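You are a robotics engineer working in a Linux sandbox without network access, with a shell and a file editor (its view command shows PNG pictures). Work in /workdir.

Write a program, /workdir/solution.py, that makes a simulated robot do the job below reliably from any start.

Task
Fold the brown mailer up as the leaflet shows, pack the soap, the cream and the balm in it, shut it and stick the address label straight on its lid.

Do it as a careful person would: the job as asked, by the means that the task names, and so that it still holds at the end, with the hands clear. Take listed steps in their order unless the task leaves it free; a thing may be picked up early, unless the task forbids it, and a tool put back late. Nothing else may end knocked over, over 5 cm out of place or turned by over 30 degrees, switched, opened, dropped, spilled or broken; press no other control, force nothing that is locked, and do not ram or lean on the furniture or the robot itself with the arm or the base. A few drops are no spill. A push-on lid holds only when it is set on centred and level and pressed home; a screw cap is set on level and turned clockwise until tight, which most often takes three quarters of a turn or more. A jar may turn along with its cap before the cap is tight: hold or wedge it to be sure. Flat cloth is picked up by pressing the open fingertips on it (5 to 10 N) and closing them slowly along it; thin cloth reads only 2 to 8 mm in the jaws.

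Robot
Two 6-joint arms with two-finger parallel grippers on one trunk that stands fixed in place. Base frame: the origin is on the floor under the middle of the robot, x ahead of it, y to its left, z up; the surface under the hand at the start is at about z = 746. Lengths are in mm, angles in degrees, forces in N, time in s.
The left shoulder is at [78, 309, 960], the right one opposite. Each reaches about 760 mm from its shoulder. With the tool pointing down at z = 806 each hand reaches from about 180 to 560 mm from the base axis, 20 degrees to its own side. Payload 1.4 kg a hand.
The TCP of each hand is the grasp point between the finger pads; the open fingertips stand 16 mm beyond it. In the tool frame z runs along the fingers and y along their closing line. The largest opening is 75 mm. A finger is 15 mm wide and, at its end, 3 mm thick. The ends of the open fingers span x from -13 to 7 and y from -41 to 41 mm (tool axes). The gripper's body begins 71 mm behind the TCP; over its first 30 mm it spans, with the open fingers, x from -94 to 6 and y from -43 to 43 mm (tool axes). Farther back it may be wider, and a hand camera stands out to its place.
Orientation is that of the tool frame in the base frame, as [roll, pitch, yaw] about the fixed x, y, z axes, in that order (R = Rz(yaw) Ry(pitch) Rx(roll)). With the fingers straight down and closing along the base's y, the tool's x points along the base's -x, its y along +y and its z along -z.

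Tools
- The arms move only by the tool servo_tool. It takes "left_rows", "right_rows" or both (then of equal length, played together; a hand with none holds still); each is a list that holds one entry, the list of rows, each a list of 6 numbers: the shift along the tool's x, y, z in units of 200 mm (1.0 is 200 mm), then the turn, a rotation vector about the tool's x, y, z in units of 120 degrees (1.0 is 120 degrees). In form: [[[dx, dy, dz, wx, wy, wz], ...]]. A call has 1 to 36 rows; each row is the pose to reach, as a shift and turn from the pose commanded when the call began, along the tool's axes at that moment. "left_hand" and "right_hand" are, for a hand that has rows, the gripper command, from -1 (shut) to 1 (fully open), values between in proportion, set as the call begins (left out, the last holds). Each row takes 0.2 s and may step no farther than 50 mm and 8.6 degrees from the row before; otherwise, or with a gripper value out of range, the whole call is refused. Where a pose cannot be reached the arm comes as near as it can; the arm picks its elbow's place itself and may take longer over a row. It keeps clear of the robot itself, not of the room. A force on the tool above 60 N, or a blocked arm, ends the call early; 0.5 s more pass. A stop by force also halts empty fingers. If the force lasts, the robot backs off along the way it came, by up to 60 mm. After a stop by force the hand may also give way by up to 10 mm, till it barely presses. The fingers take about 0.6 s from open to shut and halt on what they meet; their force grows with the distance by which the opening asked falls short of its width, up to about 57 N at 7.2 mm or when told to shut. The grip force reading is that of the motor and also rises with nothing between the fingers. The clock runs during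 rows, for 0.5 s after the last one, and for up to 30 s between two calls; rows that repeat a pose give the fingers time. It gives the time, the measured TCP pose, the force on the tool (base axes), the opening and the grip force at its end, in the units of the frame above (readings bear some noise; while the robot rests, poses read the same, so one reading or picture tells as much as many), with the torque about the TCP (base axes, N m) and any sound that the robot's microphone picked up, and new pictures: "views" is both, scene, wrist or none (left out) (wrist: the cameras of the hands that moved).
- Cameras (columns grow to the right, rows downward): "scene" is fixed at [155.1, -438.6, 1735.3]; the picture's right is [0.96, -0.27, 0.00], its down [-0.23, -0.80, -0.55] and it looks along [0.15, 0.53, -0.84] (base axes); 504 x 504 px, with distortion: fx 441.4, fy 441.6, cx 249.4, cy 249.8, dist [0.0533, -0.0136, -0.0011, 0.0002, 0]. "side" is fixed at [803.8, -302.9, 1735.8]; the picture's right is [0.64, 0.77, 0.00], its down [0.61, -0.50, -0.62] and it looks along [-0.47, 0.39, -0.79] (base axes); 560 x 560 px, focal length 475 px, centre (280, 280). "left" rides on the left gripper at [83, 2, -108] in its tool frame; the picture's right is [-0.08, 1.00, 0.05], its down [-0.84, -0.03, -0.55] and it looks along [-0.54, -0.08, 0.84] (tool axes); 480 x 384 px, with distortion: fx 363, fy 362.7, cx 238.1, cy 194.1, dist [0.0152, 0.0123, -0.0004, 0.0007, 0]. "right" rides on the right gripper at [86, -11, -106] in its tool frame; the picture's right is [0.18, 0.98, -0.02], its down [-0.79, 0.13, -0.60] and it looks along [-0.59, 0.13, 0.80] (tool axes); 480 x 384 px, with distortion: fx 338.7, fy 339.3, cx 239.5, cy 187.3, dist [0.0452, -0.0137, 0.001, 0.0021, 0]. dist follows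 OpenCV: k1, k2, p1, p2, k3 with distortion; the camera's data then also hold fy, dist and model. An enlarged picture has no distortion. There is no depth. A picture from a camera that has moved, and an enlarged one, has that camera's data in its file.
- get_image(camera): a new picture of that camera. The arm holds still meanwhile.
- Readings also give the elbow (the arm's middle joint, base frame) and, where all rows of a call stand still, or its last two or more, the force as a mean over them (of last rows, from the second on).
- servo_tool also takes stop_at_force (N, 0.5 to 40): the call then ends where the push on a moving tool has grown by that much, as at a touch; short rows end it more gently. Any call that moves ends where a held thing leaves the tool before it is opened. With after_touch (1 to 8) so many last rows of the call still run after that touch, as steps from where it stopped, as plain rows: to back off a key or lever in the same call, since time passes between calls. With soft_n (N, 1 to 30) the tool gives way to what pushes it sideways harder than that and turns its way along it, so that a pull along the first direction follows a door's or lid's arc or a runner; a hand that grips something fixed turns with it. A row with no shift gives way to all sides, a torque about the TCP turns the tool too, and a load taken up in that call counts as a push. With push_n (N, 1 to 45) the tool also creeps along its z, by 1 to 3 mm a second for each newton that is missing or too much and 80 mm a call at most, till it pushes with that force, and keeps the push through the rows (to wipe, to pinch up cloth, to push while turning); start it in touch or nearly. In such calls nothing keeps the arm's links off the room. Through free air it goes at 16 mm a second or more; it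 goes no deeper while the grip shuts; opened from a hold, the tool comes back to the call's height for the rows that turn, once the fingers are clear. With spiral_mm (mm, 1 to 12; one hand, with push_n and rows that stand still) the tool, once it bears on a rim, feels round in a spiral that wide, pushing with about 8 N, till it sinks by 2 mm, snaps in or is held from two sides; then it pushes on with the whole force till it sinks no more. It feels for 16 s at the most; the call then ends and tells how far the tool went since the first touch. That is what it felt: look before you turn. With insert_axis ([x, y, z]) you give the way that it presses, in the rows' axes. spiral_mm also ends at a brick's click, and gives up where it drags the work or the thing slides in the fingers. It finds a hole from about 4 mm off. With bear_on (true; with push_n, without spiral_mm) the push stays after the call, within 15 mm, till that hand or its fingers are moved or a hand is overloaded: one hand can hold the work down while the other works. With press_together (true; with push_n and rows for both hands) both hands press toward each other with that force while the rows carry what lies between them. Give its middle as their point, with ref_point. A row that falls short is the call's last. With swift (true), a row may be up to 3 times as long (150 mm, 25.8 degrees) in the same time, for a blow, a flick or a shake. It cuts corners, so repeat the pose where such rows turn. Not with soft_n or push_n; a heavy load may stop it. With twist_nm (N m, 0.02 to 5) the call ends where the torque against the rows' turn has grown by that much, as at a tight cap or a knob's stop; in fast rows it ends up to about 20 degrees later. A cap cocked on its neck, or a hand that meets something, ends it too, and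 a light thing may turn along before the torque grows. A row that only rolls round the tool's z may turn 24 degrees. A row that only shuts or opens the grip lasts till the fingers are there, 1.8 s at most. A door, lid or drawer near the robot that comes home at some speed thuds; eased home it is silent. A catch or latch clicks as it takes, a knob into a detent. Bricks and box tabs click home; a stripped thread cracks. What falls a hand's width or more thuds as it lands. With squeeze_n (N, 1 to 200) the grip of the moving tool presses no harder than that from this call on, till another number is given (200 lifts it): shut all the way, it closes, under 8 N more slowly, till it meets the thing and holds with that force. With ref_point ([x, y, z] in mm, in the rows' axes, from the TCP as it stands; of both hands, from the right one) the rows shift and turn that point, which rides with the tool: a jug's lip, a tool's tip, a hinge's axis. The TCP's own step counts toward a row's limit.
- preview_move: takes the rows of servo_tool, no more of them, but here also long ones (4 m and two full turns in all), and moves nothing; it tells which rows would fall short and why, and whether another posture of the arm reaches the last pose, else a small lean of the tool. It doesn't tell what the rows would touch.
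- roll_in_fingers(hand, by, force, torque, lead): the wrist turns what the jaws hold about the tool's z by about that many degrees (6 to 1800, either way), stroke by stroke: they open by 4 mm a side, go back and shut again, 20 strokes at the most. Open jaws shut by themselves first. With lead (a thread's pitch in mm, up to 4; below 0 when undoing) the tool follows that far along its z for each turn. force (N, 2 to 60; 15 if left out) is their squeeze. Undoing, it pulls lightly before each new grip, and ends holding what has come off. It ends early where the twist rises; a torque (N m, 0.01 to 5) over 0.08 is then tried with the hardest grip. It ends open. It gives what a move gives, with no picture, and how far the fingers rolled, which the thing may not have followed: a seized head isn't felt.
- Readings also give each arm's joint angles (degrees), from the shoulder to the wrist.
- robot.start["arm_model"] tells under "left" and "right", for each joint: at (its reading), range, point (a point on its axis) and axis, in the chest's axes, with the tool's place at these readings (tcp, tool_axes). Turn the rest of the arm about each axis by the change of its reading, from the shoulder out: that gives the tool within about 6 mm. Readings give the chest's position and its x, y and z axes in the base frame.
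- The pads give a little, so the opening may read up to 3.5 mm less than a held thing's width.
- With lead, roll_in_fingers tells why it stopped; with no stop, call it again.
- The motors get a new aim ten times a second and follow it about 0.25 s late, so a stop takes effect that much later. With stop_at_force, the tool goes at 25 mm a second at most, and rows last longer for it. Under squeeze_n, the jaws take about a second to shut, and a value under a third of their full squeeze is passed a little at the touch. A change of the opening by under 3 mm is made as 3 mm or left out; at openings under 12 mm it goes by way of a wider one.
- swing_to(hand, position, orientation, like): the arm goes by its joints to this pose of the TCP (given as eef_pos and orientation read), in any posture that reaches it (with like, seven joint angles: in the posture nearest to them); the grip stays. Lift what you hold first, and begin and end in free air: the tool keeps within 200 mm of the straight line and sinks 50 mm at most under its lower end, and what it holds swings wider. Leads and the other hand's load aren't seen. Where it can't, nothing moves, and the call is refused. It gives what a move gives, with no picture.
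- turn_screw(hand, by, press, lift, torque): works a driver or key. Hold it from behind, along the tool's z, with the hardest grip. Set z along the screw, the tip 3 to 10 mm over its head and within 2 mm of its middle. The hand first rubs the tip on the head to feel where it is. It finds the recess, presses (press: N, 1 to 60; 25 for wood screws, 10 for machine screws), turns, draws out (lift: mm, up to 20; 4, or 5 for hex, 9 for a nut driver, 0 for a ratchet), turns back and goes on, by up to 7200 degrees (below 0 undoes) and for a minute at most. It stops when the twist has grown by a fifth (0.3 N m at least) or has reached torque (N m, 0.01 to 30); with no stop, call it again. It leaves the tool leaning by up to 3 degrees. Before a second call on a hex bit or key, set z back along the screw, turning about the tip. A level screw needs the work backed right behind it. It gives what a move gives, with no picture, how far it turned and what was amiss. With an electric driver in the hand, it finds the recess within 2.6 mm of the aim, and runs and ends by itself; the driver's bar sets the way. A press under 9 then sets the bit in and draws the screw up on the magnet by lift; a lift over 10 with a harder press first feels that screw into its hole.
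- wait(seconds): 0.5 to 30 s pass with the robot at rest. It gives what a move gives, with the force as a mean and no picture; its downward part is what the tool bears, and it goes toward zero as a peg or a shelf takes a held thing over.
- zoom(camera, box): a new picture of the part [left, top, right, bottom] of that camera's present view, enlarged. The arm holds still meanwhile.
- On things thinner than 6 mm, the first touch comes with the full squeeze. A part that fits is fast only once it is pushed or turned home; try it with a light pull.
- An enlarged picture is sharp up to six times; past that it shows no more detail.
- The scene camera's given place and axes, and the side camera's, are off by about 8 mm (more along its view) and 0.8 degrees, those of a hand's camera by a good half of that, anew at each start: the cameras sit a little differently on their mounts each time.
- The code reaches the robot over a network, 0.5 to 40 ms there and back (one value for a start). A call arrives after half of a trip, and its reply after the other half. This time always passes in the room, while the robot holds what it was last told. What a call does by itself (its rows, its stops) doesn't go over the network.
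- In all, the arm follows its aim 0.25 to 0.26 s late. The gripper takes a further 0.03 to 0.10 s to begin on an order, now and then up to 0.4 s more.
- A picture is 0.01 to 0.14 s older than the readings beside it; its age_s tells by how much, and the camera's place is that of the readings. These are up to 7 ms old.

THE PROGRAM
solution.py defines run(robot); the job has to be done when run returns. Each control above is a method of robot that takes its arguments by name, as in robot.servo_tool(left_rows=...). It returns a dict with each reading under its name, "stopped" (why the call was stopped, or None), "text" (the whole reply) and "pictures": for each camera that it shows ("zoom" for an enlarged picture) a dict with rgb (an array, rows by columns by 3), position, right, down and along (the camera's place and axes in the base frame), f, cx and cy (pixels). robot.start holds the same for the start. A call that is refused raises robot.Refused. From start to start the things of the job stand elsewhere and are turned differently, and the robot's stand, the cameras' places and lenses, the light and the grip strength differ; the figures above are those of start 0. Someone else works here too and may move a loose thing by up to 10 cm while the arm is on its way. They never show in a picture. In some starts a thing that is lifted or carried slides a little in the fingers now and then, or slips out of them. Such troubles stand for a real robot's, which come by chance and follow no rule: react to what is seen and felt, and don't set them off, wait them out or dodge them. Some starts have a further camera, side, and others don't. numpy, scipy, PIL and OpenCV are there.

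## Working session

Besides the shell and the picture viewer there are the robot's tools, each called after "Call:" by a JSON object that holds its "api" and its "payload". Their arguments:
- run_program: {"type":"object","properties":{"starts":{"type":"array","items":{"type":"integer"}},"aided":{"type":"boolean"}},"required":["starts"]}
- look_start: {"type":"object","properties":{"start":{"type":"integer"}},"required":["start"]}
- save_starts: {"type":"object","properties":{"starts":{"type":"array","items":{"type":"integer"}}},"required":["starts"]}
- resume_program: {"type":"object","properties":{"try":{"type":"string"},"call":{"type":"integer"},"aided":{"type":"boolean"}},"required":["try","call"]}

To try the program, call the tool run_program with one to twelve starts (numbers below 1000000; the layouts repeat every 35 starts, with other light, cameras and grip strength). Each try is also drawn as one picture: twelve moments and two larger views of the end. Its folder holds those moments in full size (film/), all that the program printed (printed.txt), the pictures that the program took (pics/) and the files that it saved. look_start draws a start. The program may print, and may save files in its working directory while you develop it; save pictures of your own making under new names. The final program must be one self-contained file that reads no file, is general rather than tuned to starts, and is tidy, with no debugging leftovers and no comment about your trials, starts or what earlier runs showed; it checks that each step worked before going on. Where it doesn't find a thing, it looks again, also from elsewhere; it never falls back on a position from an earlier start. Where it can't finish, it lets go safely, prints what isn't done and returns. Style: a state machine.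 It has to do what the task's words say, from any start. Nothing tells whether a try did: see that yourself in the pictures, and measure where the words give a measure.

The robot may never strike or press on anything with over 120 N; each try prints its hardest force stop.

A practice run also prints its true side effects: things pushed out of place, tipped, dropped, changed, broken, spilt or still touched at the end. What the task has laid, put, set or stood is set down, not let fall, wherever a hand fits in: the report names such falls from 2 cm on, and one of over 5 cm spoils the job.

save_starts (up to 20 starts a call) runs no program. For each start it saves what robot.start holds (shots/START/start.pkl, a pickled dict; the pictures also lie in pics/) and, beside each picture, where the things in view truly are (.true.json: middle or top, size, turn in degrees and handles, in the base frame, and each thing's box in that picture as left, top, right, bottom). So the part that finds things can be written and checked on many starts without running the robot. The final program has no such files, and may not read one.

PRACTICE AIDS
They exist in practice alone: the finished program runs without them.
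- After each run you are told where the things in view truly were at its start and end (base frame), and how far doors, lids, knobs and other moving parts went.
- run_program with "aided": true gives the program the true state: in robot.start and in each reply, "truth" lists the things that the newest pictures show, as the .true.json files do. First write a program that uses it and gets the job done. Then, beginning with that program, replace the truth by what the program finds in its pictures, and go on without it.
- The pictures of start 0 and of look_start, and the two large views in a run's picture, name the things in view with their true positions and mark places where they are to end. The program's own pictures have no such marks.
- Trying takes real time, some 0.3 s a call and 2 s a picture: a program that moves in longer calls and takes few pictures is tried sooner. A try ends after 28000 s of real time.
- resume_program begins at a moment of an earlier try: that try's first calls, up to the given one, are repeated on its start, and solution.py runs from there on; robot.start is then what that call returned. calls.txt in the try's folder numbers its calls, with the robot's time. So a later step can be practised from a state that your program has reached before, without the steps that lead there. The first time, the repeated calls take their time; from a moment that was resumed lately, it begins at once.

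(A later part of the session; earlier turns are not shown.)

```bash
cd /workdir && ls tools src exp && wc -l src/*.py && cat tools/build.py && cat tools/mm
```

```text
exp:
a.py
calib.py
e1.py
e10.py
e11.py
e12.py
e13.py
e14.py
e15.py
e16.py
e17.py
e18.py
e19.py
e2.py
e20.py
e21.py
e3.py
e3b.py
e4.py
e5.py
e5b.py
e6.py
e7.py
e8.py
e9.py
job.py
k_lid_pinch_tuck.txt
p.py
part.py
re.py
s.py
squeeze.py
squeeze2.py
squeeze3.py

src:
a_kin.py
b_card.py
b_fit.py
c_rig.py
d_plan.py
e_survey.py
f_moves.py
g_sight.py
h_walls.py
i_sides.py
j_pack.py
k_lid.py
m_label.py
n_job.py
z_dev.py

tools:
bm
build.py
cal.py
calls.py
ctx.py
data.py
dev.py
ed.py
film.py
lab.py
last
layouts.py
lid.py
logs.py
looks.py
map.py
mk.py
mm
mock.py
n
nn
nr
one.py
q.py
rect0.py
roll.py
scan.py
ser.py
sheet.py
show.py
sm
t1.py
t10.py
t11.py
t12.py
t13.py
t14.py
t15.py
t2.py
t3.py
t4.py
t5.py
t6.py
t7.py
t8.py
t9.py
vis.py
vis2.py
   164 src/a_kin.py
   313 src/b_card.py
   267 src/b_fit.py
   357 src/c_rig.py
   144 src/d_plan.py
   193 src/e_survey.py
   244 src/f_moves.py
   320 src/g_sight.py
   214 src/h_walls.py
   181 src/i_sides.py
    87 src/j_pack.py
   237 src/k_lid.py
   138 src/m_label.py
   345 src/n_job.py
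   156 src/z_dev.py
  3360 total
"""build.py exp/NAME.py [checkpoint.pkl] -> solution.py (development build)"""
import sys,glob,base64,zlib
parts=[open(f).read() for f in sorted(glob.glob('/workdir/src/[a-z]_*.py'))]
s='\n'.join(l for p in parts for l in p.split('\n') if not l.endswith('# DEV'))
ck=" ".join(base64.b64encode(zlib.compress(open(f,"rb").read())).decode() for f in sys.argv[2:])
s+='\nCHECKPOINT = %r\n'%ck+open(sys.argv[1]).read()
compile(s,'solution.py','exec')
open('/workdir/solution.py','w').write(s)
#!/bin/sh
# mock several starts, show only trouble
cd /workdir; python3 tools/build.py exp/${X:-job}.py
echo "$@" | tr ' ' '\n' | OMP_NUM_THREADS=1 xargs -P2 -I{} sh -c 'timeout 250 python3 tools/mock.py {} > /tmp/mm_{}.txt 2>&1'
for n in "$@"; do awk -v n=$n '/CHECKPOINT/{s=$5" "$6" "$7} /folding place/{fp=$0; sub(/.*place/,"",fp)} /FAILURE|Error|no view| q\[/{l=$0; sub(/^[^\]]*\] /,"",l); print "   ",s,":",l} END{print n,fp,"->",s}' /tmp/mm_$n.txt | sed 's/TRUE//; s/  */ /g' | cut -c1-190; done
```

```bash
cd /workdir && export OMP_NUM_THREADS=1 && time tools/mm 0 3 10 11 14 20 21 22 25 28 34
```

```text
0 [ 15. 400. 70.] -> rub 
 wing right : q[ 21 33 101 12 34 -50] margin 32 plate 226 table 91 mate 116 lid 1 boxes [37, 92, 142, 30, 21, 485]
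3 [ 26.4 380. 95. ] -> rub 
 wing right : q[ 17 31 102 19 32 -57] margin 30 plate 227 table 91 mate 113 lid 1 boxes [37, 151, 183, 58, 46, 349]
10 [ 9.2 395. 15. ] -> rub 
 wing right : q[ 17 31 102 19 32 -57] margin 30 plate 226 table 91 mate 113 lid 1 boxes [37, 153, 176, 78, 53, 419]
11 [ 6.9 400. 25. ] -> rub 
14 [ 0.3 400. -75. ] -> rub 
20 [ 13.2 385. 55. ] -> rub 
21 [ 0.9 385. -50. ] -> rub 
 wing right : q[ 17 31 102 18 32 -57] margin 30 plate 227 table 91 mate 113 lid 1 boxes [37, 111, 135, 21, 19, 522]
22 [ 18.7 385. 80. ] -> rub 
 wing right : q[ 17 31 102 19 32 -57] margin 30 plate 227 table 91 mate 113 lid 1 boxes [37, 123, 135, 24, 19, 430]
25 [ 17.7 385. 80. ] -> rub 
 wing right : q[ 20 32 101 13 34 -51] margin 32 plate 227 table 91 mate 116 lid 1 boxes [37, 116, 231, 35, 24, 418]
28 [ 29.8 435. 95. ] -> rub 
 wing right : q[ 18 32 102 17 32 -56] margin 30 plate 227 table 91 mate 114 lid 1 boxes [37, 119, 160, 30, 19, 404]
34 [ 20. 405. 90.] -> rub 
real	2m56.499s
user	5m17.704s
sys	0m2.238s
```

```bash
cd /workdir && cat src/z_dev.py exp/job.py && cat src/n_job.py
```

```text
# ---------------------------------------------------------------- development only
import pickle, base64, zlib, time, traceback
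np.set_printoptions(precision=1, suppress=True, linewidth=250)
DEV = dict(calls=0, log=[], notes=[], truth=None, clock=0)
def note(*a):
    if not ''.join(map(str, a)).strip(): return
    DEV['notes'].append('[%d %.0fs] ' % (DEV['calls'], DEV['clock']) + ' '.join('%.2f' % x if isinstance(x, float) else str(x) for x in a))
def trace(rig, tool, args, reply):
    DEV['calls'] += 1
    DEV['clock'] = reply.get('clock', DEV['clock'])
    if 'truth' in reply: DEV['truth'] = reply['truth']
    odd = {k: v for k, v in reply.items() if v and not any(w in k for w in ('text', 'clock', 'stops so', 'stopped in', '_eef', '_orient', 'force', '_torque', '_grip', 'joint', 'elbow', 'chest', 'truth', 'pictures'))}
    if odd and tool not in ('zoom',): note('!!', odd)
    job = DEV.get('job')
    if reply.get('pictures') and 'MOCK' not in globals():
        reply = dict(reply); reply['pictures'] = {c: dict(p) for c, p in reply['pictures'].items()}
        with open('rgb.bin', 'ab') as f:
            for p in reply['pictures'].values():
                a = np.asarray(p['rgb'], np.uint8); p['rgb'] = (f.tell(), a.shape); f.write(a.tobytes())
    DEV['log'].append(dict(n=DEV['calls'], tool=tool, reply=reply, pose={h: a.pose for h, a in rig.arms.items()}, goal={h: a.goal for h, a in rig.arms.items()},
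        aim={h: a.aim for h, a in rig.arms.items()}, eye={h: a.eye() for h, a in rig.arms.items()}, q={h: (a.q, a.slack, a.opening) for h, a in rig.arms.items()}, fixed={c: v.pose for c, v in rig.fixed.items()},
        place=getattr(job, 'place', None), angles=dict(getattr(job, 'angles', {})), wall=time.time()))
def tr(*names):
    out = []
    for t in DEV['truth'] or []:
        n = t['name'].replace('brown mailer ', '').replace(' wall', '').replace('left ', 'L').replace('right ', 'R')
        if 'now' in t and 'mailer' in t['name'] and (abs(t['now'] - DEV.setdefault('last', {}).get(n, 0)) > 1.5 or n in names):
            out.append('%s=%.0f' % (n, t['now'])); DEV['last'][n] = t['now']
        if n == 'brown mailer':
            b = 'box%s yaw%.0f tilt%s' % ([int(v) for v in t['centre']], t['yaw'] + 90, t['tilt'])
            if b != DEV.get('lastbox'): out.append(b)
            DEV['lastbox'] = b
    return 'TRUE ' + ' '.join(sorted(out))
def lean_of(p):
    z = -p[:3, 2]; heading = math.degrees(math.atan2(z[1], z[0])); tilt = math.degrees(math.acos(np.clip(z[2], -1, 1)))
    x = rot(rot(EZ, heading) @ EY, -tilt) @ p[:3, 0]
    return '%.0f/%.0f/%.0f' % (heading, tilt, math.degrees(math.atan2(x[1], x[0])))
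def true_angles():
    return {t['name'][13:].replace(' wall', '').replace('lid wing', 'wing').replace('tuck flap', 'tuck').replace('lid tuck', 'tuck'): t['now'] for t in DEV['truth'] or [] if 'now' in t and 'mailer' in t['name']}
def true_place(job):
    t = thing('brown mailer')
    if t: return job.W @ placed(*t['centre'][:2], t['yaw'] + 90, job.z0)
def anchor(job):
    t = thing('brown mailer')
    if t: job.z0 = t['centre'][2] - 1.5; job.W = job.place @ inv(placed(*t['centre'][:2], t['yaw'] + 90, job.z0))
def check(job, name, block):
    t = thing(name)
    if t and hasattr(job, 'W'):
        P = job.W @ placed(*t['centre'][:2], t['yaw'] + 90 * ('label' in name or 'board' in name), t['centre'][2])
        note('found', name, block.place[:2, 3], 'err', np.r_[(block.place - P)[:3, 3], wrap(heading_of(block.place) - heading_of(P), 180)], (np.sort(2 * block.half[:2]) - np.sort(t['size'][:2])) * ('label' not in name))
    else: note('found', name, block.place[:3, 3], heading_of(block.place), 2 * block.half)
def st(job, tag, h, spot=TIP):
    a = job.arms[h]; m = inv(job.place)
    note(tag, h[0], 'at', apply(m @ a.pose, spot), 'err', apply(m @ a.pose, spot) - apply(m @ a.goal, spot), 'F', a.force, 'w', a.opening, tr())
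def _freeze(o):
    if isinstance(o, View):
        return ('@View', {k: (v.shape if k == 'rgb' else v) for k, v in o.__dict__.items() if k not in ('layers', 'free')})
    if isinstance(o, Block): return ('@@', *o)
    if isinstance(o, Burden): return ('@#', *o)
    if isinstance(o, dict): return {k: _freeze(v) for k, v in o.items()}
    if isinstance(o, (list, tuple)): return type(o)(_freeze(v) for v in o)
    if globals().get(type(o).__name__) is type(o) and hasattr(o, '__dict__'):
        return ('@' + type(o).__name__, {k: _freeze(v) for k, v in o.__dict__.items() if k != 'robot'})
    return o
def _thaw(o):
    if isinstance(o, tuple) and len(o) == 3 and isinstance(o[0], str) and o[0] == '@#': return Burden(*o[1:])
    if isinstance(o, tuple) and len(o) == 3 and isinstance(o[0], str) and o[0] == '@@': return Block(*o[1:])
    if isinstance(o, tuple) and len(o) == 2 and isinstance(o[0], str) and o[0][0] == '@':
        c = globals()[o[0][1:]]; x = c.__new__(c); x.__dict__.update({k: _thaw(v) for k, v in o[1].items()})
        if c is View: x.rgb = np.zeros(x.rgb, np.uint8)
        return x
    if isinstance(o, dict): return {k: _thaw(v) for k, v in o.items()}
    if isinstance(o, (list, tuple)): return type(o)(_thaw(v) for v in o)
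    return o
def checkpoint(job, name):
    pickle.dump((DEV['calls'], _freeze(job.__dict__)), open('ck_%d.pkl' % DEV['calls'], 'wb'))
    note('== CHECKPOINT', name, tr()); open('notes.txt', 'w').write('\n'.join(DEV['notes']) + '\n')
def revive(cls, robot):
    if not CHECKPOINT:
        job = cls(robot)
    else:
        DEV['calls'], d = min((pickle.loads(zlib.decompress(base64.b64decode(c))) for c in CHECKPOINT.split()),
            key=lambda c: sum(np.abs(a[1]['q'] - np.array(robot.start[h + '_joint angles'])[JOINTS]).sum() for h, a in c[1]['rig'][1]['arms'].items()))
        job = cls.__new__(cls); job.__dict__.update(_thaw(d)); job.rig.robot = robot; job.arms = job.rig.arms; job.visits = Counter(job.visits)
    DEV['job'] = job
    for a in job.arms.values(): a.__dict__.setdefault('push', np.zeros(3)); a.__dict__.setdefault('load', [])
    for k, v in dict(seen_place=job.place, seen_angles=dict(job.angles), shaken=False, burdens={}, flaws=[], goods={n: b for n, b in job.obstacles.items() if n in CARTONS}, walls=[s for s in HANDS if job.angles.get(s + ' inner', 0) > 70]).items(): job.__dict__.setdefault(k, v)
    return job
def snap(job, size=190, cams=('scene', 'side'), at=(30, 0, 40)):
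    for c in cams:
        if c in job.rig.fixed: job.rig.close_up(c, apply(job.place, np.array(at) + size * np.r_[np.eye(3)[:2], -np.eye(3)[:2]]))
def run(robot):  # replaces the plain run
    t = time.time()
    import signal
    def bark(*a): raise RuntimeError('watchdog')
    signal.signal(signal.SIGVTALRM, bark); signal.setitimer(signal.ITIMER_VIRTUAL, 200 if "MOCK" in globals() else 1500, 5)
    signal.signal(signal.SIGALRM, bark); signal.setitimer(signal.ITIMER_REAL, 6000, 5)
    try:
        main(robot)
    except Exception:
        note(" | ".join(l.strip() for l in traceback.format_exc().split("\n") if l.strip(" ~^") and "File" not in l)[-420:])
    import resource; note('wall %.0f cpu %.0f mem %d' % (time.time() - t, time.process_time(), resource.getrusage(0).ru_maxrss / 1e3))
    open('notes.txt', 'w').write('\n'.join(DEV['notes']) + '\n')
    pickle.dump(DEV['log'], open('log.pkl', 'wb'))
def begin_look(job):
    DEV['first'] = DEV['calls'] + 1; DEV['guess'] = job.place; DEV['t0'] = time.process_time()
def short(n): return n.replace('left ', 'L').replace('right ', 'R').replace(' ear', 'E')
def end_look(job, hand, panels, est):
    seen = {}; t = None; p = None
    for e in DEV['log'][-60:]:
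        if e['n'] >= DEV['first'] and e['reply'].get('pictures'):
            DEV['truth'] = e['reply'].get('truth'); seen.update(true_angles()); t = thing('brown mailer') or t
    if t is not None and hasattr(job, 'W'):
        p = job.W @ placed(*t['centre'][:2], t['yaw'] + 90, job.z0)
        if t['tilt'] >= 3 and job.angles['back'] < 20: seen['bottom'] = t['tilt']; seen['front'] = seen.get('front', t['tilt']) - t['tilt']; p = p @ frame(p=(DEPTH * (1 - math.cos(math.radians(t['tilt']))), 0, 0))
    DEV['log'][-1]['look2'] = dict(prior=dict(job.angles), former=dict(job.seen_angles), seen=seen, place=p, guess=job.place, first=DEV['first'], hand=hand, panels=panels, doubts=job.doubts(), state=job.state, got=est and (est.place, est.angles))
    if est is None: return
    A = est.angles; err = gap(p, est.place)[[0, 1, 5]] if p is not None else np.zeros(3)
    note('look', gap(DEV['guess'], est.place)[[0, 1, 5]], '%d%%/%d' % (100 * est.share(), len(est.sightings)), '' if est.sound else 'UNSOUND',
         ' '.join('%s %.0f(%.0f)' % (short(n), A[n], min(est.margins[n], 99)) for n in PANELS if abs(A[n] - job.seen_angles[n]) > 5 or abs(A[n] - job.angles[n]) > 5),
         ' '.join('WRONG %s %.0f/%.0f' % (short(n), A[n], a) for n, a in seen.items() if abs(A[n] - a) > 5 + 7 * ('top' in n or 'inner' in n)), 'OFF %s' % err if np.abs(err).max() > 2.2 else '', '%.0fs' % (time.process_time() - DEV['t0']))
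def draw(job, poses=None, angles=None, openings=None, name='/workdir/view/d.png', k=1.0):
    out = []; m = inv(job.place); angles = job.angles if angles is None else angles
    for ax in (np.array([[0, -1, 0], [-1, 0, 0]]), np.array([[0, -1, 0], [0, 0, -1]]), np.array([[-1, 0, 0], [0, 0, -1]])):
        im = np.full((420, 460, 3), 255, np.uint8); c = vec(230, 210 if ax[1, 0] else 390)
        P = lambda p: np.round(k * np.asarray(p) @ ax.T + c).astype(np.int32)
        for h, col in zip(HANDS, ((0, 0, 220), (220, 90, 0))):
            a = job.arms[h]; ce, ra, _ = body_spheres(a, (poses or {}).get(h, a.goal), (openings or {}).get(h, a.opening))
            for p, r in zip(P(apply(m, ce)), ra): cv2.circle(im, tuple(map(int, p)), max(1, int(k * r)), col, 1)
        for n, t in folded(angles).items(): cv2.polylines(im, [P(apply(t, np.c_[PANELS[n].outline, np.full(len(PANELS[n].outline), MID)]))], True, (0, 90, 0), 2)
        for pl, half in job.boxes():
            cv2.polylines(im, [cv2.convexHull(P(apply(m @ pl, np.array([(x, y, z) for x in (1, -1) for y in (1, -1) for z in (1, -1)]) * half)))], True, (120, 120, 120), 1)
        out.append(im)
    cv2.imwrite(name, np.hstack(out))
def why(job, hand, pose, angles, opening=0.0, skip=()):
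    arm = job.arms[hand]; q = arm.posture(pose)[0]; c, r, m = body_spheres(arm, pose, opening)
    t = job.arms[other(hand)]; tc, tr_, _ = body_spheres(t, t.goal, t.opening); big = r > 3
    card = {n: (card_distance(c[big], job.place, angles, [k for k in PANELS if k != n]) - r[big]).min() for n in PANELS if n not in skip}
    n = min(card, key=card.get)
    box = [int((box_distance(c, *b) - r).min()) for b in job.boxes()]
    return 'q%s margin %.0f plate %.0f table %.0f mate %.0f %s %.0f boxes %s' % (q.round().astype(int), m, plate_gap(arm, q, opening), (c[big, 2] - r[big]).min(), sphere_gap(c, r, tc, tr_), n, card[n], box)
def thing(name):
    for t in DEV['truth'] or []:
        if t['name'] == name: return t
def lab(name='address label'): return ' '.join(str(v) for k, v in (thing(name) or {}).items() if k not in ('name', 'box', 'size'))
def shots(job, p, size=90):
    for c in job.rig.fixed: job.rig.close_up(c, p + size * np.r_[np.eye(3), -np.eye(3)])
def enter(job):
    if DEV.get('state') != job.state or job.shaken: checkpoint(job, ' '.join(job.state))
    DEV['state'] = job.state
    return job.state[:len(DEV.get('until', 'x'))] == DEV.get('until')
def failed(job, trouble):
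    note('FAILURE', trouble, [f.name for f in traceback.extract_tb(trouble.__traceback__)[1:]]); DEV['fails'] = DEV.get('fails', 0) + 1
    if job.place is not None: shots(job, apply(job.place, (30, 0, 40)), 200)
    return DEV['fails'] > DEV.get('patience', 0)
def main(robot):
    DEV['patience']=5; job=revive(Job,robot); job.run()
from m_label import *  # DEV


# ---------------------------------------------------------------- the job

# Room (mm) that the flat blank should keep from each thing, and how much that matters.
ELBOW_ROOM = [("feeder", 12, 1.0), ("feeder", 70, 0.008), ("board", 14, 1.0), ("board", 45, 0.01), ("leaflet", 8, 1.0)]


class Job(Labeller):
    """The state machine. Each state does a step, checks it and names the state that follows."""

    TRIES = 6

    def __init__(self, robot):
        super().__init__(robot)
        self.state, self.visits = ("survey",), Counter()
        self.nearest, self.flaws = 0.0, []

    @property
    def troubles(self):
        """What ends a step as failed; that includes a fit that breaks down on a poor picture."""
        return Failure, self.rig.robot.Refused, ValueError, LookupError, cv2.error

    def run(self):
        while self.state != ("done",) and self.visits[self.state] < self.TRIES:
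            if enter(self): return  # TRACE
            self.visits[self.state] += 1
            try:
                if self.shaken and self.state != ("survey",):
                    free = [hand for hand in HANDS if hand not in self.burdens]
                    self.look(free[self.visits[self.state] % len(free)], "back", "lid")
                self.state = getattr(self, "state_" + self.state[0])(*self.state[1:])
            except self.troubles as trouble:
                print(f"{' '.join(self.state)}: {trouble}")
                if failed(self, trouble): return  # TRACE
                self.let_go()
        for hand in list(self.burdens):
            self.attempt(self.put_back, hand)
        self.let_go()
        if self.state != ("done",):
            self.flaws.append(f"the step '{' '.join(self.state)}' and all that follows it")
        print("Not done: " + "; ".join(self.flaws) if self.flaws else "The mailer is packed, shut and labelled.")

    def attempt(self, step, *args, **options):
        try:
            step(*args, **options)
        except self.troubles as trouble:
            print(f"letting go: {trouble}")

    def let_go(self):
        """Free the hands of the mailer and draw them back. What they carry stays in them."""
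        for hand in sorted(HANDS, key=lambda h: h in self.holds):
            self.attempt(self.release, hand)
            if hand not in self.burdens:
                self.attempt(self.rig.grip, hand, max(self.arms[hand].opening + 8, 26), squeeze_n=200)
            self.attempt(self.park, hand)
        self.angles.update(bottom=0.0, front=self.angles["front"] + self.angles["bottom"])
        self.shaken = True

    def crowding(self, spots, yaw, wishes=ELBOW_ROOM):
        """How badly the flat blank would lack room at each of these spots."""
        rim = cut_edges({})[0][::3] @ rot(EZ, yaw).T + spots[:, None]
        return 0.3 * np.maximum(self.nearest - spots[:, 0], 0) ** 2 + sum(
            weight * np.maximum(room - box_distance(rim, *self.obstacles[name]).min(1), 0) ** 2
            for name, room, weight in wishes)

    def folding_place(self):
        """Where the blank has room, both lying straight and turned for folding."""
        options = []
        for y in range(-150, 96, 5):
            spots = np.array([(x, y, 0) for x in range(370, 451, 5)])
            turned = np.array([turned_for_folding(x, y) for x in spots[:, 0]])
            cost = (self.crowding(spots, 0) + self.crowding(turned[:, :3, 3], heading_of(turned[0]), ELBOW_ROOM[:-1])) / 2
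            cost += ((spots[:, 0] - 400) / 25) ** 2 + ((y + 60) / 35) ** 2
            options.append((cost.min(), *spots[cost.argmin(), :2]))
        note("folding place", np.array(min(options)))  # TRACE
        return placed(*min(options)[1:], 0)

    def way_to(self, goal):
        """Places that lead the flat blank to the goal past its neighbours."""
        count = steps_between(self.place, goal, 100, 16)
        offsets = plan_grid((-60, -60), (61, 61), 6, 0).reshape(-1, 3)
        places = [blend(self.place, goal, i / count) for i in range(1, count)]
        costs = [self.crowding(p[:3, 3] + offsets, heading_of(p)) + (offsets ** 2).sum(1) / 100 for p in places]
        return [shifted(p, offsets[cost.argmin()]) for p, cost in zip(places, costs)] + [goal]

    def box_place(self, room, yaw, low, high, x=410):
        """A place for the box with this room to the feeder, between these bounds of y."""
        return placed(max(x, self.nearest - 45), np.clip(corners(self.obstacles["feeder"])[:, 1].max() + room, low, high), yaw)

    def closing_place(self):
        return self.box_place(210, 0, 15, 55)

    def state_survey(self):
        for hand in HANDS:
            self.park(hand)
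        if not self.find_blank():
            raise Failure("the blank is not in sight")
        x, y = self.place[:2, 3]
        self.obstacles = {"right": Block(placed(400, y - 530, 0), vec(400, 300, 80)),
                          "left": Block(placed(400, y + 530, 0), vec(400, 300, 30)),
                          "leaflet": Block(placed(x + 400, y, 0), vec(110, 400, 230))}
        self.calibrate("right")
        self.check_blank()
        self.recentre("right")
        anchor(self)  # TRACE
        self.nearest = self.place[0, 3] - 28
        self.find_label(self.beside("right"))
        self.park("right")
        self.calibrate("left")
        self.check_blank()
        self.find_leaflet("left")
        self.find_cartons(CARTONS, self.beside("left"))
        del self.obstacles["left"]
        self.find_board()
        self.shaken = False
        self.look("left", "left inner", "lid")
        return "align",

    def state_align(self):
        goal, attempt = self.folding_place(), self.visits[self.state] - 1
        if steps_between(self.place, goal, 7 + 3 * attempt, 2.5 + attempt / 2) == 1:
            return "tip",
        # The fingers take the diagonal that turns the blank best, or the other one if that has not worked.
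        ahead = (1 if heading_of(self.place) > 0 else -1) * (-1) ** (attempt in (2, 4))
        self.slide(vec(ahead * (DEPTH + 8), EAR_END + 3, 0), vec(ahead * 9, 16, 0), self.way_to(goal))
        self.park("right")
        self.look("left", "left inner", "lid")
        return self.state

    def state_tip(self):
        if self.angles["bottom"] > 8 or self.angles["front"] > 15:
            return "prop",
        if steps_between(self.place, self.folding_place(), 24, 5.5) > 1:
            self.let_go()
            del self.visits["align",]
            return "align",
        self.tip_up()
        self.look("left", "lid", "left wing")
        return ("prop",) if self.angles["bottom"] > 8 else self.state

    def state_prop(self):
        if self.angles["back"] > 30:
            return "back",
        if self.angles["bottom"] + self.angles["front"] < 8:
            return "tip",
        self.raise_back()
        self.look("right", "lid", "right inner")
        return self.state

    def push_off(self):
        """If the blank has slipped toward the robot, push it off by the ears of its back wall."""
        goal = turned_for_folding(*self.folding_place()[:2, 3])
        way, yaw = min(goal[0, 3], 410) - self.place[0, 3], heading_of(self.place)
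        if way < 25 or self.place[0, 3] > 377:
            return
        self.release("right")
        turn = np.clip(heading_of(goal) - yaw, -way / 4, way / 4)
        self.slide(vec(DEPTH - 4, 125, 12), -14 * EX, [placed(*self.place[:2, 3] + (way, 0), yaw + turn)], (1, -1, 1))
        self.park("right")
        self.look("left", "back", "left back ear", "left front ear")

    def state_back(self):
        self.push_off()
        if self.angles["back"] > 80:
            return "front",
        self.hold_flap()
        self.set_back()
        self.look("left", "back", "left back ear", "left front ear")
        return self.state

    def state_front(self):
        if self.angles["front"] > 75:
            return "ear", "left", "back"
        self.hold_flap()
        self.set_front()
        self.look("left", "back", "left back ear", "left front ear")
        return self.state

    def state_ear(self, side, wall):
        if self.angles[f"{side} {wall} ear"] > 88 - self.visits[self.state]:
            return ("ear", side, "front") if wall == "back" else ("flap", side)
        self.hold_flap() if side == "left" else self.take_side("left")
        self.fold_ear(side, wall)
        self.look(side, "back", side + " back ear", side + " front ear", side + " outer")
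        return self.state

    def steady(self, side):
        """The other hand grips the box while this side's flap is folded."""
        if self.holds.get(other(side)) not in ("front", "side"):
            self.take_front("right", [{"back": 88}]) if side == "left" else self.take_side("left")
            self.look(side, "back", side + " top", side + " inner")

    def state_flap(self, side):
        if self.angles[side + " outer"] > 20:
            return "roll", side
        self.steady(side)
        self.raise_flap(side)
        self.look(side, "back", side + " top", side + " inner")
        return self.state

    def state_roll(self, side):
        if side in self.walls:
            return ("swap",) if side == "left" else ("turn",)
        self.steady(side)
        leaning_back, askew = self.angles["back"] < 82, heading_of(self.place) > 8
        if leaning_back:
            self.square_back(side)
        if askew:
            self.carry(other(side), placed(max(self.place[0, 3], 405), self.place[1, 3] + 15, 0))
        if leaning_back or askew:
            self.look(side, "back", side + " top", side + " inner")
        self.roll_flap(side)
        self.release(other(side))
        self.park(other(side))
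        return self.state

    def state_swap(self):
        self.take_side("left")
        self.carry("left", self.box_place(340, 0, -60, min(self.place[1, 3] + 120, 150), 398))
        self.look("right", "back", "right back ear", "right front ear")
        return "ear", "right", "back"

    def state_turn(self):
        self.take_side("right")
        self.carry("right", self.box_place(210, 40, -30, 60, 385))
        self.release("right")
        self.park("right")
        self.look("left", "back")
        return "pick", "cream"

    def state_pick(self, name):
        if self.visits["stow", name] and self.lies_inside(name):
            return "packed", name
        last = self.goods[name]
        way = [Block(blend(last.place, self.place, k), vec(90, 90, 0)) for k in (0.4, 0.75, 1)]
        self.find_cartons([name], self.around(last, 260) + [self.around(b, 440)[0] for b in way] + self.beside("left"))
        if steps_between(last.place, self.goods[name].place, 30, 360) > 1:
            self.find_cartons([name], self.around(self.goods[name], 260))
        self.rig.heard = ""
        self.pick(name)
        if "crack" in self.rig.heard:
            self.flaws.append(f"the carton of the {name} has been dented")
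        return "stow", name

    def state_stow(self, name):
        if "left" in self.burdens:
            self.stow(name)
            self.look("left", "back")
        return "packed" if self.lies_inside(name) else "pick", name

    def state_packed(self, name):
        self.packed.append(name)
        self.obstacles.pop(name, None)
        rest = [n for n in CARTONS if n not in self.packed]
        return ("pick", rest[0]) if rest else ("face",)

    def state_face(self):
        self.take_side("right")
        self.carry("right", self.box_place(175, 0, -40, 60))
        self.look("left", "lid", "left wing")
        return "wing", "left"

    def state_wing(self, side):
        wing = side + " wing"
        if self.angles[wing] > 93 - 2 * self.visits[self.state]:
            return ("wing", "right") if side == "left" else ("tuck",)
        self.take_side(other(side))
        if side in self.holds:
            self.release(side)
            self.park(side)
        if side == "right" and self.visits[self.state] == 1:
            self.carry("left", self.closing_place())
            self.look(side, "lid", wing)
        self.turn_wing(side) if self.angles[wing] < 35 else self.pinch_wing(side)
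        self.look(side, "lid", wing, "tuck")
        return self.state

    def state_tuck(self):
        if self.angles["tuck"] > 28:
            return "lid",
        self.take_side("left")
        self.break_tuck("right")
        self.release("left")
        self.park("left")
        self.look("right", "lid", "tuck")
        return self.state

    def state_lid(self):
        if self.angles["lid"] + self.angles["back"] > 177:
            return "peel",
        if not self.tucked_in() and (self.angles["lid"] > 14 or steps_between(self.place, self.closing_place(), 22, 6) > 1):
            return "reopen",
        self.visits.pop(("reopen",), None)
        self.make_way("left")
        self.shut_lid("right")
        self.park("left")
        self.look("right", "lid")
        return self.state if self.tucked_in() else ("reopen",)

    def state_reopen(self):
        if self.angles["lid"] > 14:
            shapes = [{"lid": a} for a in np.linspace(0, self.angles["lid"], 4)]
            self.hold("right", -15, [4 - WIDTH], 30, shapes, height=HEIGHT + THICK)
            self.raise_lid("left")
        elif steps_between(self.place, self.closing_place(), 22, 6) > 1:
            self.take_side("left")
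            self.carry("left", self.closing_place())
        else:
            return "lid",
        self.let_go()
        return self.state

    def state_peel(self):
        self.find_label(self.around(self.label, 230) + self.beside("right"))
        grip, take_tilt, lay_tilt, turn = self.plan_label()
        if turn:
            self.slide(vec(DEPTH + 11, 70, 50), 14 * EX, [self.place @ placed(0, 0, turn)])
            self.park("left")
            self.look("right", "lid")
            return self.state
        self.take_label(grip, take_tilt, lay_tilt)
        return "stick",

    def state_stick(self):
        if "right" in self.burdens:
            self.look("left", "lid")
            self.stick_label()
        return ("rub",) if self.label_on_lid() is not None else ("peel",)

    def state_rub(self):
        self.rub_label()
        self.look("right", "lid")
        off = self.label_on_lid()
        note("label off", off, lab(), lab("brown mailer"), tr("lid"))  # TRACE
        if off is None or np.hypot(*off[:2]) > 15 or abs(off[5]) > 6:
            self.flaws.append("the label is not straight in the middle of the lid")
        if self.angles["lid"] + self.angles["back"] < 174:
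            self.flaws.append("the lid has come up again")
        return "done",


def run(robot):
    Job(robot).run()
```

```bash
cd /workdir && cat src/j_pack.py && cat exp/squeeze3.py | head -60 && cat tools/sm
```

```text
from i_sides import *  # DEV


# ---------------------------------------------------------------- the goods

SQUEEZE = {"cream": 4, "balm": 4, "soap": 7}
# Each lies across the box: how far back, and how the hand is rolled to clear the walls and the lid.
BERTHS = {"cream": (14, -8), "balm": (-18, -1), "soap": (-4, -6)}
GRIP_HEIGHT = 6
# What a hand carries: the poses that would put it back, and how it is held.
Burden = namedtuple("Burden", "way_back grip")


class Packer(SideFolder):

    def pick(self, name):
        """Take a carton across its width, slowly and lightly."""
        hand, arm, carton = "left", self.arms["left"], self.goods[name]
        width = 2 * carton.half[1]
        opening = min(width + 18, 75)

        def at(flip, lean, roll):
            axes = rot(EX, roll) @ rot(EY, lean) @ leaning(0, 0, 0)
            return carton.place @ placed(0, 0, flip) @ tip_pose((0, 0, GRIP_HEIGHT - carton.half[2]), axes)

        options = [(abs(b - 20) / 60 + abs(r) / 15, (f, b, r))
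                   for f in (0, 180) for b in range(5, 51, 5) for r in range(-24, 25, 6)]
        del self.obstacles[name]
        try:
            flip, lean, roll = self.choose(hand, options, [(at, self.angles, opening)])
        finally:
            self.obstacles[name] = carton
        pose = at(flip, lean, roll)
        above = self.within_reach(hand, shifted(backed(pose, 25), 15 * EZ))
        self.go(hand, above, opening, [above])
        if not self.still_lies(name):
            raise Failure(f"the {name} has been moved")
        self.rig.line(hand, [pose], 40)
        if arm.pose[2, 3] < pose[2, 3] + 7:
            self.rig.grip(hand, 0, 9, squeeze_n=SQUEEZE[name])
        st(self, "gripped " + name, hand); note(lab(name))  # TRACE
        if not width / 2 - 2 < arm.opening < width + 10:
            self.rig.line(hand, [pose, pose, above], 60, opening)
            raise Failure(f"the {name} is not in the fingers")
        del self.obstacles[name]
        reach = carton.half[0] - carton.half[1]
        arm.load = [(*p, np.hypot(*carton.half[1:]) + 3)
                    for p in apply(inv(pose) @ carton.place, np.linspace(-reach * EX, reach * EX, 4))]
        self.burdens[hand] = Burden([above, pose], lean)
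        self.rig.line(hand, [above], 60)
        self.check_carton(name)

    def check_carton(self, name):
        if self.arms["left"].opening < 10:
            self.unload("left", 0)
            raise Failure(f"the {name} has slipped out of the fingers")

    def unload(self, hand, opening):
        del self.burdens[hand]
        self.arms[hand].load = []
        self.rig.grip(hand, opening, 3, squeeze_n=200)

    def put_back(self, hand):
        above, pose = self.burdens[hand].way_back
        self.go(hand, above, None, [pose], 40)
        self.unload(hand, self.arms[hand].opening + 14)
        self.rig.line(hand, [above], 60)

    def stow(self, name):
        """Set the carton down in the box. The soap lies on the other two."""
        hand, arm = "left", self.arms["left"]
        floor = THICK + (name == "soap") * CARTON_HEIGHT
        u, roll = BERTHS[name]
        axes = rot(EX, roll) @ rot(EY, self.burdens[hand].grip) @ leaning(0, 0, 0)
        pose = self.place @ placed(u, 0, 90) @ tip_pose((0, 0, floor + GRIP_HEIGHT), axes)
        above = shifted(pose, (HEIGHT + 30 - floor) * (EZ + math.tan(math.radians(roll)) * self.place[:3, 0]))
        self.go(hand, above, None, [above] * 6)
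        st(self, "above", hand); note(lab(name))  # TRACE
        self.check_carton(name)
        self.shove(hand, [shifted(pose, 10 * EZ), pose, pose, pose], [-k * EZ for k in (0, 0, 1.5, 1.5)], 50)
        st(self, "down", hand); note(lab(name))  # TRACE
        if arm.pose[2, 3] > pose[2, 3] + 16:
            self.rig.line(hand, [above], 80)
            raise Failure(f"the {name} does not go down into the box")
        self.unload(hand, arm.opening + 7)
        self.rig.line(hand, [above], 80)
        st(self, "out", hand); note(lab(name))  # TRACE
def main(robot):
    job=revive(Job,robot); job.state_survey(); arm=job.arms['left']; plain=job.rig.grip; call=job.rig.call
    class Stop_(Exception): pass
    last={}
    def spy(tool,**a):
        r=call(tool,**a); last.update(r); return r
    job.rig.call=spy
    def R():
        s='%.1f/%.0f%s'%(arm.opening,last['left_grip_force'],job.rig.heard); job.rig.heard=''; return s
    def grip(hand,width,rows=3,**o):
        if o.get('squeeze_n')!=4: return plain(hand,width,rows,**o)
        w0=arm.opening; out=[]; ln=2*job.goods[DEV['nm']].half[0]; w={'cream':(ln+.8)/3.26-.3,'balm':(ln-.7)/3.2}[DEV['nm']]
        w+=.3*(DEV['nm']=='cream'); off={'cream':.6,'balm':.3}[DEV['nm']]; note(DEV['nm'],'w %.1f'%w)
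        low=shifted(arm.goal,-4*EZ); home=arm.goal
        for sq,P0 in ((7,12),(7,8),(5,9),(3,7),(1,5)):
            out=[]; job.rig.play({hand:[home]*2},{hand:w+24},squeeze_n=200)
            job.shove(hand,[low]*4,[-k*EZ for k in (2,P0,P0,P0)],30); P=P0; a=arm.opening; out.append('%.1f'%a)
            for i in range(16):
                t=DEV['clock']
                job.rig.play({hand:[low]*2},{hand:0} if i==0 else None,{hand:[-P*EZ]},**({'squeeze_n':sq} if i==0 else {})); out.append('P%.1f(%.0f):'%(P,arm.force[2])+R())
                if arm.opening<w+0.4 and a-arm.opening<0.3: break
                if a-arm.opening<1.0: P-=0.7
                a=arm.opening
            job.shove(hand,[low,low,home,home],[-k*EZ for k in (P/2,0,0,0)],30)
            note(DEV['nm'],'good',sq,*out,'>'+R())
        plain(hand,w0,3,squeeze_n=200); job.lift_off(hand,50); raise Stop_()
    job.rig.grip=grip
    for name in ('balm','cream'):
        for _ in range(2):
            job.find_cartons([name],job.around(job.goods[name],260)+job.beside('left'))
            DEV['nm']=name
            try: job.pick(name)
            except Stop_: break
            except Failure as e: note('F',e)
#!/usr/bin/env python3
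"""one-screen digest of runs: sm RUNPREFIX"""
import sys,glob,re
for d in sorted(glob.glob('/workdir/runs/'+sys.argv[1]+'*')):
    if not glob.glob(d+'/notes.txt'): continue
    out=[];state='';looks=0
    def flush():
        if looks>{'wing':2+('right' in state),'flap':2,'align':1,'roll':2,'peel':1}.get(state.split(' ')[0],1): out.append(f'{state} x{looks}')
    for l in open(d+'/notes.txt'):
        m=re.match(r'\[(\d+) \d+s\] (.*)',l)
        if not m: continue
        n,t=m.groups()
        if t.startswith('== CHECK'):
            new=t[14:].split('TRUE')[0].strip()
            if new!=state: flush(); looks=0
            state=new
        elif t.startswith('look'):
            looks+=1
            w=re.findall(r'WRONG \S+ \S+|OFF \[.*?\]|UNSOUND',t)
            if w and '-w' in sys.argv: out.append(f'{n}:'+','.join(x.replace('WRONG ','') for x in w))
        elif t.startswith('FAILURE'): out.append(f'{n} {state}: !{t[8:].split("[")[0].strip()} <'+','.join(re.findall(r"'(\w+)'",t)[1:-1])+'>')
        elif t.startswith('lost'): out.append(f'{n} {t}')
        elif t.startswith('label off'): out.append(re.sub(' +',' ',t.split(']')[0]))
        elif t.startswith('!!') and ('crack' in t or 'thud' in t): out.append(f'{n} {state} {t[3:40]}')
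        elif 'Error' in t: out.append(t[-200:])
    print(d[-3:],'|',' | '.join(out),'| END',state)
```

```bash
cd /workdir && sed -i 's/SQUEEZE = {"cream": 4, "balm": 4, "soap": 7}/SQUEEZE = {"cream": 2.5, "balm": 2.5, "soap": 7}/' src/j_pack.py && python3 tools/build.py exp/job.py && wc solution.py
```

```text
  3365  22079 175305 solution.py
```

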